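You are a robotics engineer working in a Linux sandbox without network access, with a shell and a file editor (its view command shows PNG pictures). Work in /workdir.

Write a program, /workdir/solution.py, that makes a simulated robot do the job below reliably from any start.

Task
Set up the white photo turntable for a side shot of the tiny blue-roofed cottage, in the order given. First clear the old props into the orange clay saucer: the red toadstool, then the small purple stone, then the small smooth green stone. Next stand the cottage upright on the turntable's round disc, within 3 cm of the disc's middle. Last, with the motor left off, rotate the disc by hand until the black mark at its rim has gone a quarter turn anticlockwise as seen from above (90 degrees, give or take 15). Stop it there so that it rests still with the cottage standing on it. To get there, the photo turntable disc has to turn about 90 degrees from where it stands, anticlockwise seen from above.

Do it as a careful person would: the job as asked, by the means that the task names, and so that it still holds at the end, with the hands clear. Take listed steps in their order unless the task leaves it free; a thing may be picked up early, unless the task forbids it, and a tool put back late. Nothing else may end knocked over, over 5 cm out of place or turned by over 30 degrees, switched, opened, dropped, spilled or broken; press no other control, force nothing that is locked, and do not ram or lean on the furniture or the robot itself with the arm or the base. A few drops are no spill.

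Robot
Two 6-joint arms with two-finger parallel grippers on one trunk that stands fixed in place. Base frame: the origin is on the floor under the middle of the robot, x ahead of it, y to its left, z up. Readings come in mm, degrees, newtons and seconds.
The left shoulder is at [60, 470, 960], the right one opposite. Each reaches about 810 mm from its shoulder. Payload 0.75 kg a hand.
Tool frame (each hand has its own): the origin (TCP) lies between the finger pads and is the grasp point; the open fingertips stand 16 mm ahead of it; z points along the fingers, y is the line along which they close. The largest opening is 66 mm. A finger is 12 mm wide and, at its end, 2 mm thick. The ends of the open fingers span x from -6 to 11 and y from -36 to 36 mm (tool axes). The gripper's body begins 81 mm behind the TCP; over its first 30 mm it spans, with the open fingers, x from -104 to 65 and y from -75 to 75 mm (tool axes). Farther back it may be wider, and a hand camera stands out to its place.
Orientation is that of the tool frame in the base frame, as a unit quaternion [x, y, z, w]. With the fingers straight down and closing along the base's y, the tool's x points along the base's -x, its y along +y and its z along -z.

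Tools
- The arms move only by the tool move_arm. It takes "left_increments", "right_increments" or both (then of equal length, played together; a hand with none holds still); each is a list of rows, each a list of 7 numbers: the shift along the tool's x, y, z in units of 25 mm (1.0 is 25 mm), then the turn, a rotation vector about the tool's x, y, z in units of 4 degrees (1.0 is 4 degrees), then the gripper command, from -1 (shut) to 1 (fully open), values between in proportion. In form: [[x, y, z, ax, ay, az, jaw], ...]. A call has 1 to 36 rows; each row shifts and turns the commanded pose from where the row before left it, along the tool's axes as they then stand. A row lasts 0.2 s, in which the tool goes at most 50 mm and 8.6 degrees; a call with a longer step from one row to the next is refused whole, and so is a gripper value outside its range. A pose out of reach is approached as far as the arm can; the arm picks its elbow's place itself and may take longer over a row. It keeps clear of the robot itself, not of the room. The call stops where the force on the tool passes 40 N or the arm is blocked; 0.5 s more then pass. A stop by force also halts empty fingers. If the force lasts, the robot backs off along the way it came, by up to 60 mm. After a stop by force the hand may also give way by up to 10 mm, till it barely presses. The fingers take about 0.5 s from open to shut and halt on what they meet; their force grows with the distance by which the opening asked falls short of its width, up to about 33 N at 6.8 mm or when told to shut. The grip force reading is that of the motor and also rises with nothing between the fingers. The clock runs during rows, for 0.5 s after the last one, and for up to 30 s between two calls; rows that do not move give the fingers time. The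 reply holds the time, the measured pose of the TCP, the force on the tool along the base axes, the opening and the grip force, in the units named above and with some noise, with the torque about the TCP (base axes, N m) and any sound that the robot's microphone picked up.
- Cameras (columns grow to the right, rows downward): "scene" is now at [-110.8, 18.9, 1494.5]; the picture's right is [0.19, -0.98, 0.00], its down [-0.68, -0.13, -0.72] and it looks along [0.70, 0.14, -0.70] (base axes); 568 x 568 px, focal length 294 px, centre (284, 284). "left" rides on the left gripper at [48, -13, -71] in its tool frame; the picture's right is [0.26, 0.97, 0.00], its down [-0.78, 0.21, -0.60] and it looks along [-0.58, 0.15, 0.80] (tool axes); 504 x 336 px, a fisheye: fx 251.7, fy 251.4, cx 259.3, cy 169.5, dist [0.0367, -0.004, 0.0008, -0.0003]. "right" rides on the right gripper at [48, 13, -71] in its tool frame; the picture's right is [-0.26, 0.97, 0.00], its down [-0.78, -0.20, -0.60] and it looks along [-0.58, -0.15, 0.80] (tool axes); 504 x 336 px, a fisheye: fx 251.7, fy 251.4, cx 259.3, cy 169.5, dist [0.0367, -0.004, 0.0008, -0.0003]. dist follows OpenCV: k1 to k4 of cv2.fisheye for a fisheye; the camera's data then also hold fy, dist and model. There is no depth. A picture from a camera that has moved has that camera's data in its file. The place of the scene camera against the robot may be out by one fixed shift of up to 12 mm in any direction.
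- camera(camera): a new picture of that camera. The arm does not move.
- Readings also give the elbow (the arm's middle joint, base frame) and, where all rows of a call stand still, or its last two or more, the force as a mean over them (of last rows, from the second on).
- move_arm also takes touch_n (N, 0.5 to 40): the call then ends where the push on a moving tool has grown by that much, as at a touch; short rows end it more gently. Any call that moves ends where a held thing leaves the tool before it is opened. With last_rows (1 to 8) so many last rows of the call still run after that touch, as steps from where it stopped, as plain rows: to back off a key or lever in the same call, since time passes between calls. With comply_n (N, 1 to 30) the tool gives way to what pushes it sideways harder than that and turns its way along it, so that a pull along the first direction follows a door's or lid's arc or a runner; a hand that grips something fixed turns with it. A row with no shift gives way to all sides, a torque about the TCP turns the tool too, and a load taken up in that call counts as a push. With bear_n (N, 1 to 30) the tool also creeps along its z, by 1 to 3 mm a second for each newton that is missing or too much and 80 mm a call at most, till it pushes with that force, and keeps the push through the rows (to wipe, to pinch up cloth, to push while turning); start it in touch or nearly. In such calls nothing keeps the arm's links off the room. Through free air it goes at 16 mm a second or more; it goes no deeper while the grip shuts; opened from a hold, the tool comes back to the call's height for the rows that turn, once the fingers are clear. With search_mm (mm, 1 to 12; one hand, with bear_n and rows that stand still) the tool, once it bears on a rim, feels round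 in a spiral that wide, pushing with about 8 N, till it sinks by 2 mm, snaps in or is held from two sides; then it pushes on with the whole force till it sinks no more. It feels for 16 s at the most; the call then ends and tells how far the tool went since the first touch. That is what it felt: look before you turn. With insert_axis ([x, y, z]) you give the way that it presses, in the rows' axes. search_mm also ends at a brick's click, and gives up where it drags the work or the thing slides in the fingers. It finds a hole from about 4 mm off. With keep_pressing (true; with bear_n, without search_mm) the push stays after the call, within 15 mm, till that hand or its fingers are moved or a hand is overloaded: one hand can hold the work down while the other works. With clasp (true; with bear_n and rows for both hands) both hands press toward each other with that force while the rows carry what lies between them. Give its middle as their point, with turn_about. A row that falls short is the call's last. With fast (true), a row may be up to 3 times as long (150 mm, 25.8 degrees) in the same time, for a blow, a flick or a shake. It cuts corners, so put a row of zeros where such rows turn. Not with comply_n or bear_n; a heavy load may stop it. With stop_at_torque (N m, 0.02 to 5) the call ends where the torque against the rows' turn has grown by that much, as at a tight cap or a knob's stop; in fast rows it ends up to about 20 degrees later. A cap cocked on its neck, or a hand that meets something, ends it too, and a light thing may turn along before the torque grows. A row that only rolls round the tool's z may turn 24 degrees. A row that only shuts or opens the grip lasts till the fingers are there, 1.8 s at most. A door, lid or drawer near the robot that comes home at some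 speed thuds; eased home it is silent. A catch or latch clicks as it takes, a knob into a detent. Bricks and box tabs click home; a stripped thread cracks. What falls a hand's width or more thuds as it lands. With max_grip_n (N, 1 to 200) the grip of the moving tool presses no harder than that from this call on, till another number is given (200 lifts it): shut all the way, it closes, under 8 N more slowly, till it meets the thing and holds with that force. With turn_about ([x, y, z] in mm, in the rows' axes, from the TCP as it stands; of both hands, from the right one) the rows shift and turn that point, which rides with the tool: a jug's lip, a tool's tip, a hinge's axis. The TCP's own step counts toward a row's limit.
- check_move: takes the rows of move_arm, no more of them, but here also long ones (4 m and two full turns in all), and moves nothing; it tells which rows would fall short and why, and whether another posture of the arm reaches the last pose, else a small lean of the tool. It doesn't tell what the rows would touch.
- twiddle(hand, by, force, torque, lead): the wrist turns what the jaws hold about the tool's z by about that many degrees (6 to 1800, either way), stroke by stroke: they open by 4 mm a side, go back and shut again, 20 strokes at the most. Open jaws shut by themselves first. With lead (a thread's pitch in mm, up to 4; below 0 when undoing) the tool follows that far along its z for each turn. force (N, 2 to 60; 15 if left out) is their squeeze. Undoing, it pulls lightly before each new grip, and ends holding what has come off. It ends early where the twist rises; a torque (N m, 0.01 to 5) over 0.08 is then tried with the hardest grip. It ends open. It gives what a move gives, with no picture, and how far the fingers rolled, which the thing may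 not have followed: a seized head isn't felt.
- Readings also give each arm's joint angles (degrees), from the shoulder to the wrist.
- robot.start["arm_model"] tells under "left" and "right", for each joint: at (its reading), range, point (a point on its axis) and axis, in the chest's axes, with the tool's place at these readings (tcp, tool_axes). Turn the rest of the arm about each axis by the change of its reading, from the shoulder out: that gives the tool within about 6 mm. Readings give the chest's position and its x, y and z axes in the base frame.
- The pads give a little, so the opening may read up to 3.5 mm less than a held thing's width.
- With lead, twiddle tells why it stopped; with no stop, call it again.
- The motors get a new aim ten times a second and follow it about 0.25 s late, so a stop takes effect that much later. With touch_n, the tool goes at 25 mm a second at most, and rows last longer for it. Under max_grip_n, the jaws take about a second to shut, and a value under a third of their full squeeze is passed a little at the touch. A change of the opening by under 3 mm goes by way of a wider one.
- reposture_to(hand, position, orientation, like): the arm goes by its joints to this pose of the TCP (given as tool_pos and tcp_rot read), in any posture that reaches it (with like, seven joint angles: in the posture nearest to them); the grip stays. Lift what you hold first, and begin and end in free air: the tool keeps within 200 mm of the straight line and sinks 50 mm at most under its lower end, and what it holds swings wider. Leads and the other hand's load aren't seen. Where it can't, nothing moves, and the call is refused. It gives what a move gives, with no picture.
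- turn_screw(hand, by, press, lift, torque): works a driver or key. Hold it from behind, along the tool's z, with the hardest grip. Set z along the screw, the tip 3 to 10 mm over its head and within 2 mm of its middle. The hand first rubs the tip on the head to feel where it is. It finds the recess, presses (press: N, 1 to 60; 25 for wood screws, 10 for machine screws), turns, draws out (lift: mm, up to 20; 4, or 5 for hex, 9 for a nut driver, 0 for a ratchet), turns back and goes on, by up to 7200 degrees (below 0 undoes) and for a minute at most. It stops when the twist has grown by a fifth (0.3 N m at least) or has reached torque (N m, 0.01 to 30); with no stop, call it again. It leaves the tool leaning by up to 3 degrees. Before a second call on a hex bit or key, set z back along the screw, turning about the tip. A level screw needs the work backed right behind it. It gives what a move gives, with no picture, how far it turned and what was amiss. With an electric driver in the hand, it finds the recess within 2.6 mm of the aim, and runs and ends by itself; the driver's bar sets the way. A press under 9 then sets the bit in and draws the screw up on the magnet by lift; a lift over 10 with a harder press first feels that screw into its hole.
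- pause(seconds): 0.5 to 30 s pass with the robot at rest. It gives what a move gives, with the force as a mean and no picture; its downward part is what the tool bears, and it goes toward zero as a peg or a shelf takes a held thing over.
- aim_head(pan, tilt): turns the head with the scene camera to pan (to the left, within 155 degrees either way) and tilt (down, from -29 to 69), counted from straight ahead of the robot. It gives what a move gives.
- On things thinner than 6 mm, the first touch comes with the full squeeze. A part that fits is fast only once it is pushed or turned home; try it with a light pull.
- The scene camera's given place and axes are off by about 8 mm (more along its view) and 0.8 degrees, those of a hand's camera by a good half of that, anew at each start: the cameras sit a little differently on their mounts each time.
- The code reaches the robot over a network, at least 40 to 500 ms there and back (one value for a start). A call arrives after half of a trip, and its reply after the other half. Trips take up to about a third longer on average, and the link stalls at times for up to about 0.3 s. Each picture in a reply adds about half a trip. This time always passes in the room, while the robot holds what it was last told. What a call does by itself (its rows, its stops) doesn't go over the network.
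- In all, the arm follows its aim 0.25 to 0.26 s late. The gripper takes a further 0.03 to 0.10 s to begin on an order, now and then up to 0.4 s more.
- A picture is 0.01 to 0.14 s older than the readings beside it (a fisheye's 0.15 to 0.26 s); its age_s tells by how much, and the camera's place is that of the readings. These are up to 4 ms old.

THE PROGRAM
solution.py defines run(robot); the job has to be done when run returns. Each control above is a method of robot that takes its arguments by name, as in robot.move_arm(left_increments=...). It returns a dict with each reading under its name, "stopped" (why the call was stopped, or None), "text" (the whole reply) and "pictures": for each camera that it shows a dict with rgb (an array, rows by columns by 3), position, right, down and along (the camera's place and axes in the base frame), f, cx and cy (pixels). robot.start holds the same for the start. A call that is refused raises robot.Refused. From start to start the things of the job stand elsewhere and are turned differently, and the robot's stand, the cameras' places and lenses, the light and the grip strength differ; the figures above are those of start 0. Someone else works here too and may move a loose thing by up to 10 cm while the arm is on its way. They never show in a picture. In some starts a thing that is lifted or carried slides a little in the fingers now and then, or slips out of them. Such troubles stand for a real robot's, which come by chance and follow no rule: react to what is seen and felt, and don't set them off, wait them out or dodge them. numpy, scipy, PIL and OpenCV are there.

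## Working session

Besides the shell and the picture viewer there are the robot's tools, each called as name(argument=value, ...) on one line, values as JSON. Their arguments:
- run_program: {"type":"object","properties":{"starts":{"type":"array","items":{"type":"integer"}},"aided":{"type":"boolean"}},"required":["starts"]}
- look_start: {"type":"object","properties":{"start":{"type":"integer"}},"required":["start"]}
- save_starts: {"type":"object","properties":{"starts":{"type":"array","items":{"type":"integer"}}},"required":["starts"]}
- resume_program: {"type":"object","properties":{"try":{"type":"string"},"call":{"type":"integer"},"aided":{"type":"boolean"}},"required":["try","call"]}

Start 0 reads:
time: 0.0
left_tool_pos: [305.3, 180.7, 1168.9]
left_tcp_rot: [0.0, 1.0, 0.003, -0.003]
left_ft_force: [0.4, 0.1, 0.2]
left_torque: [0.02, 0.06, 0.0]
left_gripper_width: 65.9
left_finger_force: 0.1
left_joint angles: [49.7, 9.3, 0.0, 56.6, 0.0, 114.6, 49.7]
left_elbow: [129.0, 387.9, 1246.0]
right_tool_pos: [300.8, -470.6, 1157.9]
right_tcp_rot: [0.0, 1.0, -0.001, -0.004]
right_ft_force: [-0.6, 0.5, -0.3]
right_torque: [0.03, 0.01, 0.01]
right_gripper_width: 65.9
right_finger_force: 0.0
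right_joint angles: [-0.1, -19.2, 0.0, 90.8, -0.1, 108.9, -0.2]
right_elbow: [18.0, -470.3, 1263.0]
chest position: [-0.0, -0.0, 960.0]
chest axes: [[1.0, 0.0, 0.0], [0.0, 1.0, 0.0], [0.0, 0.0, 1.0]]
head pan, tilt: [11.1, 44.2]
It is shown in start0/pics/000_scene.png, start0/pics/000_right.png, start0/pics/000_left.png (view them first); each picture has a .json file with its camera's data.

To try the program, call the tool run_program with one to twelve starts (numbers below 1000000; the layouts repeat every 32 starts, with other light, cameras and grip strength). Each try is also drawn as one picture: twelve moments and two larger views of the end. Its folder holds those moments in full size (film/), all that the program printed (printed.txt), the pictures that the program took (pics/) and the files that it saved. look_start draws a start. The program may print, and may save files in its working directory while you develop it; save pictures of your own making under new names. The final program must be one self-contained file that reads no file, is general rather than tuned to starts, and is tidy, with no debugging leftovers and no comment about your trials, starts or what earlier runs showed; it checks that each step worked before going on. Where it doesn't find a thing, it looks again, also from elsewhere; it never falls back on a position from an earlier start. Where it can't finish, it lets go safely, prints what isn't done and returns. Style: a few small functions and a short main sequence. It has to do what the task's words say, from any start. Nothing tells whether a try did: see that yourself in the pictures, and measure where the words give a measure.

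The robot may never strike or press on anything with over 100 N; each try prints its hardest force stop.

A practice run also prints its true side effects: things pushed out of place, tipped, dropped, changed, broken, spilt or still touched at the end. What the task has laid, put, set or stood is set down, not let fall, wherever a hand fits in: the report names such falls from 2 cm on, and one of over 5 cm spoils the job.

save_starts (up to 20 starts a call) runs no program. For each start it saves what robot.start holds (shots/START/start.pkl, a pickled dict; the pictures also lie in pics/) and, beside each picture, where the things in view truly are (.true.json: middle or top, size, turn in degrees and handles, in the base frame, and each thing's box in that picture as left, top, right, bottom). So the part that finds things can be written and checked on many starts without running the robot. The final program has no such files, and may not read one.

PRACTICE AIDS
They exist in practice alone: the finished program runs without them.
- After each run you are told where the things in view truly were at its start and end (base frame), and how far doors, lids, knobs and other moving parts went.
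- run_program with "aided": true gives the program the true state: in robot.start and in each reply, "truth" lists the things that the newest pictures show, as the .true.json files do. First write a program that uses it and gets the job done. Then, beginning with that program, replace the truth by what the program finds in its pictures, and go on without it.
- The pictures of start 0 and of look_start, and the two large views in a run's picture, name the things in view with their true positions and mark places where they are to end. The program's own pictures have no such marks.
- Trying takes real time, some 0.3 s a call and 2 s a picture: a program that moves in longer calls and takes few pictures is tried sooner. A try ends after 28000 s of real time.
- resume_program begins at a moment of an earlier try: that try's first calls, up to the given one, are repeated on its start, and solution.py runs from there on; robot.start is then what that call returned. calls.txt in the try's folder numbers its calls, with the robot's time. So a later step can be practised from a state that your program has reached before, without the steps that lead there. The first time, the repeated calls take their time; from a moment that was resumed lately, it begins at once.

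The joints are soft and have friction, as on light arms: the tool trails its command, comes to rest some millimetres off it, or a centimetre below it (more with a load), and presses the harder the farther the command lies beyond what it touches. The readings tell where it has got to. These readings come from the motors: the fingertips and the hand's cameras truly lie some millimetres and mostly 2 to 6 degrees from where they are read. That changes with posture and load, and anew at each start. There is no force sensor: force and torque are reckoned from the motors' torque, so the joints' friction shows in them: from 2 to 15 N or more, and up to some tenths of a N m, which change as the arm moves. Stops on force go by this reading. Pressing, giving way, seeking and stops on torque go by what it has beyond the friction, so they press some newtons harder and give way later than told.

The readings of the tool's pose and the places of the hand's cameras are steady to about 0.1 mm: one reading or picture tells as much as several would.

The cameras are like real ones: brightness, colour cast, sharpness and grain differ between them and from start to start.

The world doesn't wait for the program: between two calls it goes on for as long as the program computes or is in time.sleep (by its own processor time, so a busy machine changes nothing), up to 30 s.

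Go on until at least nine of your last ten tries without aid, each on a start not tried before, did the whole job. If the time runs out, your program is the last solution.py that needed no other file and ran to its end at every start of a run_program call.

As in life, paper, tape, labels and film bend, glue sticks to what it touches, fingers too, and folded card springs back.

```bash
cd /workdir; ls -laR . | head -50; cat start0/pics/*.json; nproc; free -g; python3 -c "import cv2, scipy, numpy; print(cv2.__version__, scipy.__version__, numpy.__version__)"; pip list 2>/dev/null
```

```text
.:
total 16
drwxr-xr-x  4 agent agent 4096 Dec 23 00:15 .
drwxr-xr-x 22 root  root  4096 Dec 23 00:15 ..
drwxr-xr-x  2 agent agent 4096 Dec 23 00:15 pics
drwxr-xr-x  3 agent agent 4096 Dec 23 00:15 start0

./pics:
total 8
drwxr-xr-x 2 agent agent 4096 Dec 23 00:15 .
drwxr-xr-x 4 agent agent 4096 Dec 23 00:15 ..

./start0:
total 12
drwxr-xr-x 3 agent agent 4096 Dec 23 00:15 .
drwxr-xr-x 4 agent agent 4096 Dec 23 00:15 ..
drwxr-xr-x 2 agent agent 4096 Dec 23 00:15 pics

./start0/pics:
total 1168
drwxr-xr-x 2 agent agent   4096 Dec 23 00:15 .
drwxr-xr-x 3 agent agent   4096 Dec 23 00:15 ..
-rw-r--r-- 1 agent agent    272 Jan  1  1970 000_left.json
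-rw-r--r-- 1 agent agent 295914 Jan  1  1970 000_left.png
-rw-r--r-- 1 agent agent    273 Jan  1  1970 000_right.json
-rw-r--r-- 1 agent agent 278285 Jan  1  1970 000_right.png
-rw-r--r-- 1 agent agent    195 Jan  1  1970 000_scene.json
-rw-r--r-- 1 agent agent 596236 Jan  1  1970 000_scene.png
{"position": [258.6, 168.6, 1240.0], "right": [-0.2556, 0.9668, 0.0092], "down": [0.7798, 0.2005, 0.5931], "along": [0.5715, 0.1587, -0.8051], "f": 251.7, "cx": 259.3, "cy": 169.5, "fy": 251.4, "dist": [0.0367, -0.004, 0.0008, -0.0003], "model": "fisheye", "age_s": 0.226}{"position": [253.9, -457.2, 1229.6], "right": [0.2557, 0.9668, -0.0037], "down": [0.7801, -0.204, 0.5915], "along": [0.571, -0.1541, -0.8063], "f": 251.7, "cx": 259.3, "cy": 169.5, "fy": 251.4, "dist": [0.0367, -0.004, 0.0008, -0.0003], "model": "fisheye", "age_s": 0.194}{"position": [-110.8, 18.9, 1494.5], "right": [0.1928, -0.9812, 0.0], "down": [-0.6839, -0.1344, -0.7171], "along": [0.7036, 0.1382, -0.697], "f": 294.3, "cx": 284.0, "cy": 284.0, "age_s": 0.023}2
               total        used        free      shared  buff/cache   available
Mem:               3           0           3           0           0           3
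Swap:              0           0           0
4.12.0 1.16.1 2.3.5
```

View /workdir/start0/pics/000_scene.png

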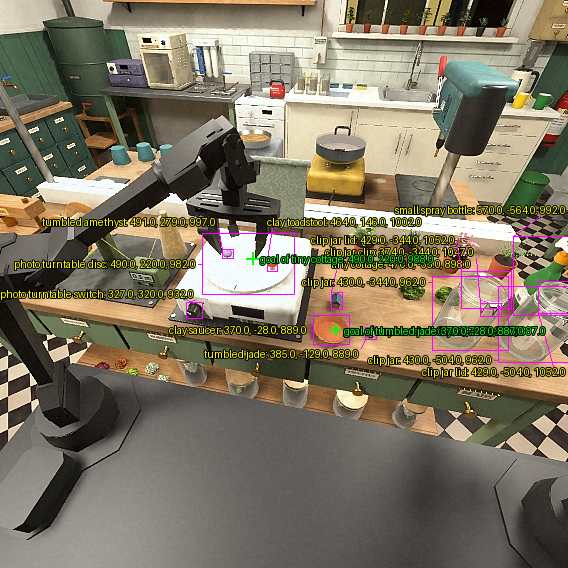

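View /workdir/start0/pics/000_left.png

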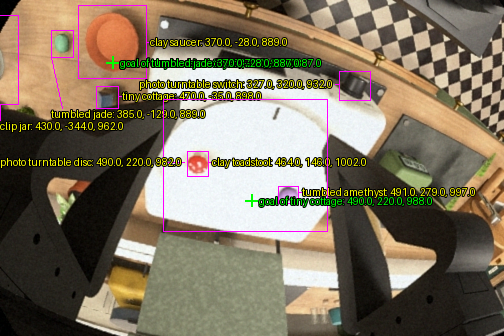

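View /workdir/start0/pics/000_right.png

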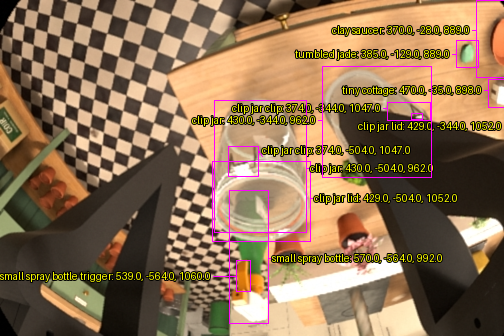

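save_starts(starts=[0,1,2,3,4,5,6,7,8,9,10,11,12,13,14,15])

```text
shots/0: start.pkl, pics/000_scene.true.json, pics/000_right.true.json, pics/000_left.true.json
shots/1: start.pkl, pics/000_scene.true.json, pics/000_right.true.json, pics/000_left.true.json
shots/2: start.pkl, pics/000_scene.true.json, pics/000_right.true.json, pics/000_left.true.json
shots/3: start.pkl, pics/000_scene.true.json, pics/000_right.true.json, pics/000_left.true.json
shots/4: start.pkl, pics/000_scene.true.json, pics/000_right.true.json, pics/000_left.true.json
shots/5: start.pkl, pics/000_scene.true.json, pics/000_right.true.json, pics/000_left.true.json
shots/6: start.pkl, pics/000_scene.true.json, pics/000_right.true.json, pics/000_left.true.json
shots/7: start.pkl, pics/000_scene.true.json, pics/000_right.true.json, pics/000_left.true.json
shots/8: start.pkl, pics/000_scene.true.json, pics/000_right.true.json, pics/000_left.true.json
shots/9: start.pkl, pics/000_scene.true.json, pics/000_right.true.json, pics/000_left.true.json
shots/10: start.pkl, pics/000_scene.true.json, pics/000_right.true.json, pics/000_left.true.json
shots/11: start.pkl, pics/000_scene.true.json, pics/000_right.true.json, pics/000_left.true.json
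shots/12: start.pkl, pics/000_scene.true.json, pics/000_right.true.json, pics/000_left.true.json
shots/13: start.pkl, pics/000_scene.true.json, pics/000_right.true.json, pics/000_left.true.json
shots/14: start.pkl, pics/000_scene.true.json, pics/000_right.true.json, pics/000_left.true.json
shots/15: start.pkl, pics/000_scene.true.json, pics/000_right.true.json, pics/000_left.true.json
```

look_start(start=1)

```text
time: 0.0
left_tool_pos: [204.6, 697.5, 1160.4]
left_tcp_rot: [-0.001, 1.0, -0.01, -0.008]
left_ft_force: [0.8, -0.4, 0.3]
left_torque: [-0.02, -0.02, 0.0]
left_gripper_width: 66.0
left_finger_force: 0.0
left_joint angles: [-57.5, -13.1, 0.0, 84.7, -0.1, 109.9, -57.5]
left_elbow: [55.1, 462.1, 1265.9]
right_tool_pos: [300.4, -470.2, 1158.6]
right_tcp_rot: [0.003, 1.0, 0.001, -0.003]
right_ft_force: [0.3, -0.5, 0.3]
right_torque: [-0.02, 0.0, 0.01]
right_gripper_width: 66.0
right_finger_force: 0.1
right_joint angles: [-0.1, -19.3, 0.0, 90.7, 0.1, 108.9, 0.1]
right_elbow: [17.0, -469.9, 1262.8]
chest position: [0.1, -0.1, 960.1]
chest axes: [[1.0, 0.0, 0.0], [0.0, 1.0, 0.0], [0.0, 0.0, 1.0]]
head pan, tilt: [15.2, 44.7]
pictures: runs/002_start1/pics/000_scene.png, runs/002_start1/pics/000_right.png, runs/002_start1/pics/000_left.png
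```

save_starts(starts=[16,17,18,19,20,21,22,23,24,25,26,27,28,29,30,31])

```text
shots/16: start.pkl, pics/000_scene.true.json, pics/000_right.true.json, pics/000_left.true.json
shots/17: start.pkl, pics/000_scene.true.json, pics/000_right.true.json, pics/000_left.true.json
shots/18: start.pkl, pics/000_scene.true.json, pics/000_right.true.json, pics/000_left.true.json
shots/19: start.pkl, pics/000_scene.true.json, pics/000_right.true.json, pics/000_left.true.json
shots/20: start.pkl, pics/000_scene.true.json, pics/000_right.true.json, pics/000_left.true.json
shots/21: start.pkl, pics/000_scene.true.json, pics/000_right.true.json, pics/000_left.true.json
shots/22: start.pkl, pics/000_scene.true.json, pics/000_right.true.json, pics/000_left.true.json
shots/23: start.pkl, pics/000_scene.true.json, pics/000_right.true.json, pics/000_left.true.json
shots/24: start.pkl, pics/000_scene.true.json, pics/000_right.true.json, pics/000_left.true.json
shots/25: start.pkl, pics/000_scene.true.json, pics/000_right.true.json, pics/000_left.true.json
shots/26: start.pkl, pics/000_scene.true.json, pics/000_right.true.json, pics/000_left.true.json
shots/27: start.pkl, pics/000_scene.true.json, pics/000_right.true.json, pics/000_left.true.json
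shots/28: start.pkl, pics/000_scene.true.json, pics/000_right.true.json, pics/000_left.true.json
shots/29: start.pkl, pics/000_scene.true.json, pics/000_right.true.json, pics/000_left.true.json
shots/30: start.pkl, pics/000_scene.true.json, pics/000_right.true.json, pics/000_left.true.json
shots/31: start.pkl, pics/000_scene.true.json, pics/000_right.true.json, pics/000_left.true.json
```

```bash
cd /workdir; ls shots/0 shots/0/pics; cat shots/0/pics/000_scene.true.json; python3 -c "
import pickle
d=pickle.load(open('shots/0/start.pkl','rb'))
for k,v in d.items():
    if k=='pictures':
        for c,p in v.items(): print(c,{a:(b.shape if a=='rgb' else b) for a,b in p.items()})
    else: print(repr(k),v)
"
```

```text
shots/0:
pics
start.pkl

shots/0/pics:
000_left.json
000_left.png
000_left.true.json
000_right.json
000_right.png
000_right.true.json
000_scene.json
000_scene.png
000_scene.true.json
{"time_s": 0.0, "things": [{"name": "clay toadstool", "centre": [464.0, 146.0, 1002.0], "size": [28.0, 28.0, 29.0], "yaw": 28.0, "tilt": 0, "foot_top_z": [988.0, 1017.0], "box": [267, 259, 277, 271]}, {"name": "clay saucer", "centre": [370.0, -28.0, 889.0], "size": [92.0, 92.0, 18.0], "yaw": -2.0, "tilt": 0, "foot_top_z": [880.0, 898.0], "box": [313, 315, 349, 344]}, {"name": "tumbled amethyst", "centre": [491.0, 279.0, 997.0], "size": [30.0, 21.0, 17.0], "yaw": -55.0, "tilt": 0, "foot_top_z": [988.0, 1005.0], "box": [222, 249, 233, 258]}, {"name": "tumbled jade", "centre": [385.0, -129.0, 889.0], "size": [34.0, 27.0, 18.0], "yaw": 180.0, "tilt": 0, "foot_top_z": [880.0, 898.0], "box": [365, 327, 376, 339]}, {"name": "tiny cottage", "centre": [470.0, -35.0, 898.0], "size": [36.0, 30.0, 37.0], "yaw": -2.0, "tilt": 0, "foot_top_z": [880.0, 917.0], "box": [331, 292, 342, 309]}, {"name":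 "turntable disc", "top": [490.0, 220.0, 988.0], "size": [140.0, 140.0], "yaw": -90.0}, {"name": "photo turntable disc", "centre": [490.0, 220.0, 982.0], "moves": "turns", "axis": [0.0, 0.0, 1.0], "pivot": [490.0, 220.0, 980.0], "now": 0.0, "shut_open": [0.0, 360.0], "box": [202, 233, 294, 294]}, {"name": "clip jar clip", "centre": [374.0, -504.0, 1047.0], "handles": [[374.0, -504.0, 1055.0]], "moves": "turns", "axis": [0.0, -1.0, 0.0], "pivot": [374.0, -504.0, 1023.0], "now": 0.0, "shut_open": [0.0, 150.0]}, {"name": "clip jar lid", "centre": [429.0, -504.0, 1052.0], "handles": [[385.0, -504.0, 1052.0]], "moves": "turns", "axis": [0.0, 1.0, 0.0], "pivot": [482.0, -504.0, 1041.0], "now": -0.0, "shut_open": [0.0, 220.0], "box": [538, 281, 568, 313]}, {"name": "clip jar clip", "centre": [374.0, -344.0, 1047.0], "handles": [[374.0, -344.0, 1055.0]], "moves": "turns", "axis": [0.0, -1.0, 0.0], "pivot": [374.0, -344.0, 1023.0], "now": 0.0, "shut_open": [0.0, 150.0], "box": [480, 303, 501, 316]}, {"name": "clip jar lid", "centre": [429.0, -344.0, 1052.0], "handles": [[385.0, -344.0, 1052.0]], "moves": "turns", "axis": [0.0, 1.0, 0.0], "pivot": [482.0, -344.0, 1041.0], "now": -0.0, "shut_open": [0.0, 220.0], "box": [461, 271, 511, 308]}, {"name": "clip jar", "centre": [430.0, -504.0, 962.0], "size": [108.0, 107.0, 165.0], "yaw": -90.0, "tilt": 0, "foot_top_z": [880.0, 1045.0], "box": [498, 286, 568, 362]}, {"name": "small spray bottle trigger", "centre": [539.0, -564.0, 1060.0], "handles": [[532.0, -564.0, 1055.0]], "moves": "turns", "axis": [0.0, -1.0, 0.0], "pivot": [543.0, -564.0, 1083.0], "now": -0.0, "shut_open": [0.0, 20.0]}, {"name": "photo turntable switch", "centre": [327.0, 320.0, 932.0], "handles": [[322.0, 320.0, 932.0]], "moves": "turns", "axis": [1.0, 0.0, 0.0], "pivot":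 [340.0, 320.0, 932.0], "now": 0.0, "shut_open": [0.0, 90.0], "box": [186, 302, 202, 318]}, {"name": "clip jar", "centre": [430.0, -344.0, 962.0], "size": [108.0, 107.0, 165.0], "yaw": -90.0, "tilt": 0, "foot_top_z": [880.0, 1045.0], "box": [432, 276, 508, 350]}, {"name": "small spray bottle", "centre": [570.0, -564.0, 992.0], "size": [99.0, 52.0, 225.0], "yaw": 0.0, "tilt": 0, "foot_top_z": [880.0, 1105.0], "box": [513, 236, 568, 315]}]}'stopped' None
'text' time: 0.0
left_tool_pos: [305.3, 180.7, 1168.9]
left_tcp_rot: [0.0, 1.0, 0.003, -0.003]
left_ft_force: [0.4, 0.1, 0.2]
left_torque: [0.02, 0.06, 0.0]
left_gripper_width: 65.9
left_finger_force: 0.1
left_joint angles: [49.7, 9.3, 0.0, 56.6, 0.0, 114.6, 49.7]
left_elbow: [129.0, 387.9, 1246.0]
right_tool_pos: [300.8, -470.6, 1157.9]
right_tcp_rot: [0.0, 1.0, -0.001, -0.004]
right_ft_force: [-0.6, 0.5, -0.3]
right_torque: [0.03, 0.01, 0.01]
right_gripper_width: 65.9
right_finger_force: 0.0
right_joint angles: [-0.1, -19.2, 0.0, 90.8, -0.1, 108.9, -0.2]
right_elbow: [18.0, -470.3, 1263.0]
chest position: [-0.0, -0.0, 960.0]
chest axes: [[1.0, 0.0, 0.0], [0.0, 1.0, 0.0], [0.0, 0.0, 1.0]]
head pan, tilt: [11.1, 44.2]
'time' 0.0
'left_tool_pos' [305.3, 180.7, 1168.9]
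'left_tcp_rot' [0.0, 1.0, 0.003, -0.003]
'left_ft_force' [0.4, 0.1, 0.2]
'left_torque' [0.02, 0.06, 0.0]
'left_gripper_width' 65.9
'left_finger_force' 0.1
'left_joint angles' [49.7, 9.3, 0.0, 56.6, 0.0, 114.6, 49.7]
'left_elbow' [129.0, 387.9, 1246.0]
'right_tool_pos' [300.8, -470.6, 1157.9]
'right_tcp_rot' [0.0, 1.0, -0.001, -0.004]
'right_ft_force' [-0.6, 0.5, -0.3]
'right_torque' [0.03, 0.01, 0.01]
'right_gripper_width' 65.9
'right_finger_force' 0.0
'right_joint angles' [-0.1, -19.2, 0.0, 90.8, -0.1, 108.9, -0.2]
'right_elbow' [18.0, -470.3, 1263.0]
'chest position' [-0.0, -0.0, 960.0]
'chest axes' [[1.0, 0.0, 0.0], [0.0, 1.0, 0.0], [0.0, 0.0, 1.0]]
'head pan, tilt' [11.1, 44.2]
scene {'position': array([-110.8,   18.9, 1494.5]), 'right': array([ 0.1928, -0.9812,  0.    ]), 'down': array([-0.6839, -0.1344, -0.7171]), 'along': array([ 0.7036,  0.1382, -0.697 ]), 'f': 294.3, 'cx': 284.0, 'cy': 284.0, 'age_s': 0.023, 'rgb': (568, 568, 3)}
right {'position': array([ 253.9, -457.2, 1229.6]), 'right': array([ 0.2557,  0.9668, -0.0037]), 'down': array([ 0.7801, -0.204 ,  0.5915]), 'along': array([ 0.571 , -0.1541, -0.8063]), 'f': 251.7, 'cx': 259.3, 'cy': 169.5, 'fy': 251.4, 'dist': array([ 0.0367, -0.004 ,  0.0008, -0.0003]), 'model': 'fisheye', 'age_s': 0.194, 'rgb': (336, 504, 3)}
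left {'position': array([ 258.6,  168.6, 1240. ]), 'right': array([-0.2556,  0.9668,  0.0092]), 'down': array([0.7798, 0.2005, 0.5931]), 'along': array([ 0.5715,  0.1587, -0.8051]), 'f': 251.7, 'cx': 259.3, 'cy': 169.5, 'fy': 251.4, 'dist': array([ 0.0367, -0.004 ,  0.0008, -0.0003]), 'model': 'fisheye', 'age_s': 0.226, 'rgb': (336, 504, 3)}
'arm_model' {'left': {'at': [49.69, 9.32, 0.0, 56.64, 0.04, 114.64, 49.68], 'range': [[-175.0, 175.0], [-104.0, 70.0], [0.0, 0.0], [2.0, 178.0], [-175.0, 175.0], [-105.0, 126.0], [-175.0, 175.0]], 'point': [[60.0, 470.0, -48.0], [60.0, 470.0, 0.0], [60.0, 470.0, 0.0], [129.4, 388.1, 286.4], [247.6, 248.9, 367.9], [306.7, 179.2, 408.6], [305.9, 180.0, 303.9]], 'axis': [[0.0, 0.0, -1.0], [0.7626, 0.6469, 0.0], [0.0, 0.0, 0.0], [0.7626, 0.6469, 0.0], [-0.5908, 0.6964, -0.4074], [0.7627, 0.6467, -0.0007], [0.0072, -0.0075, 0.9999]], 'slides': [False, False, False, False, False, False, False], 'tcp': [305.3, 180.7, 208.9], 'tool_axes': [[-1.0, -0.0004, 0.0064], [-0.0003, 1.0, 0.0075], [-0.0064, 0.0075, -1.0]]}, 'right': {'at': [-0.07, -19.18, 0.0, 90.77, -0.12, 108.87, -0.2], 'range': [[-175.0, 175.0], [-104.0, 70.0], [0.0, 0.0], [2.0, 178.0], [-175.0, 175.0], [-105.0, 126.0], [-175.0, 175.0]], 'point': [[60.0, -470.0, -48.1], [60.0, -470.0, 0.0], [60.0, -470.0, 0.0], [17.7, -470.0, 302.9], [207.4, -470.2, 366.1], [302.3, -470.3, 397.7], [301.5, -470.5, 292.9]], 'axis': [[0.0, 0.0, 1.0], [0.0012, 1.0, 0.0], [0.0, 0.0, 0.0], [0.0012, 1.0, 0.0], [0.9488, -0.0011, 0.3159], [0.0018, 1.0, -0.002], [-0.0079, -0.002, -1.0]], 'slides': [False, False, False, False, False, False, False], 'tcp': [300.8, -470.7, 197.9], 'tool_axes': [[-1.0, -0.0008, 0.0071], [-0.0008, 1.0, -0.002], [-0.0071, -0.002, -1.0]]}}
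```

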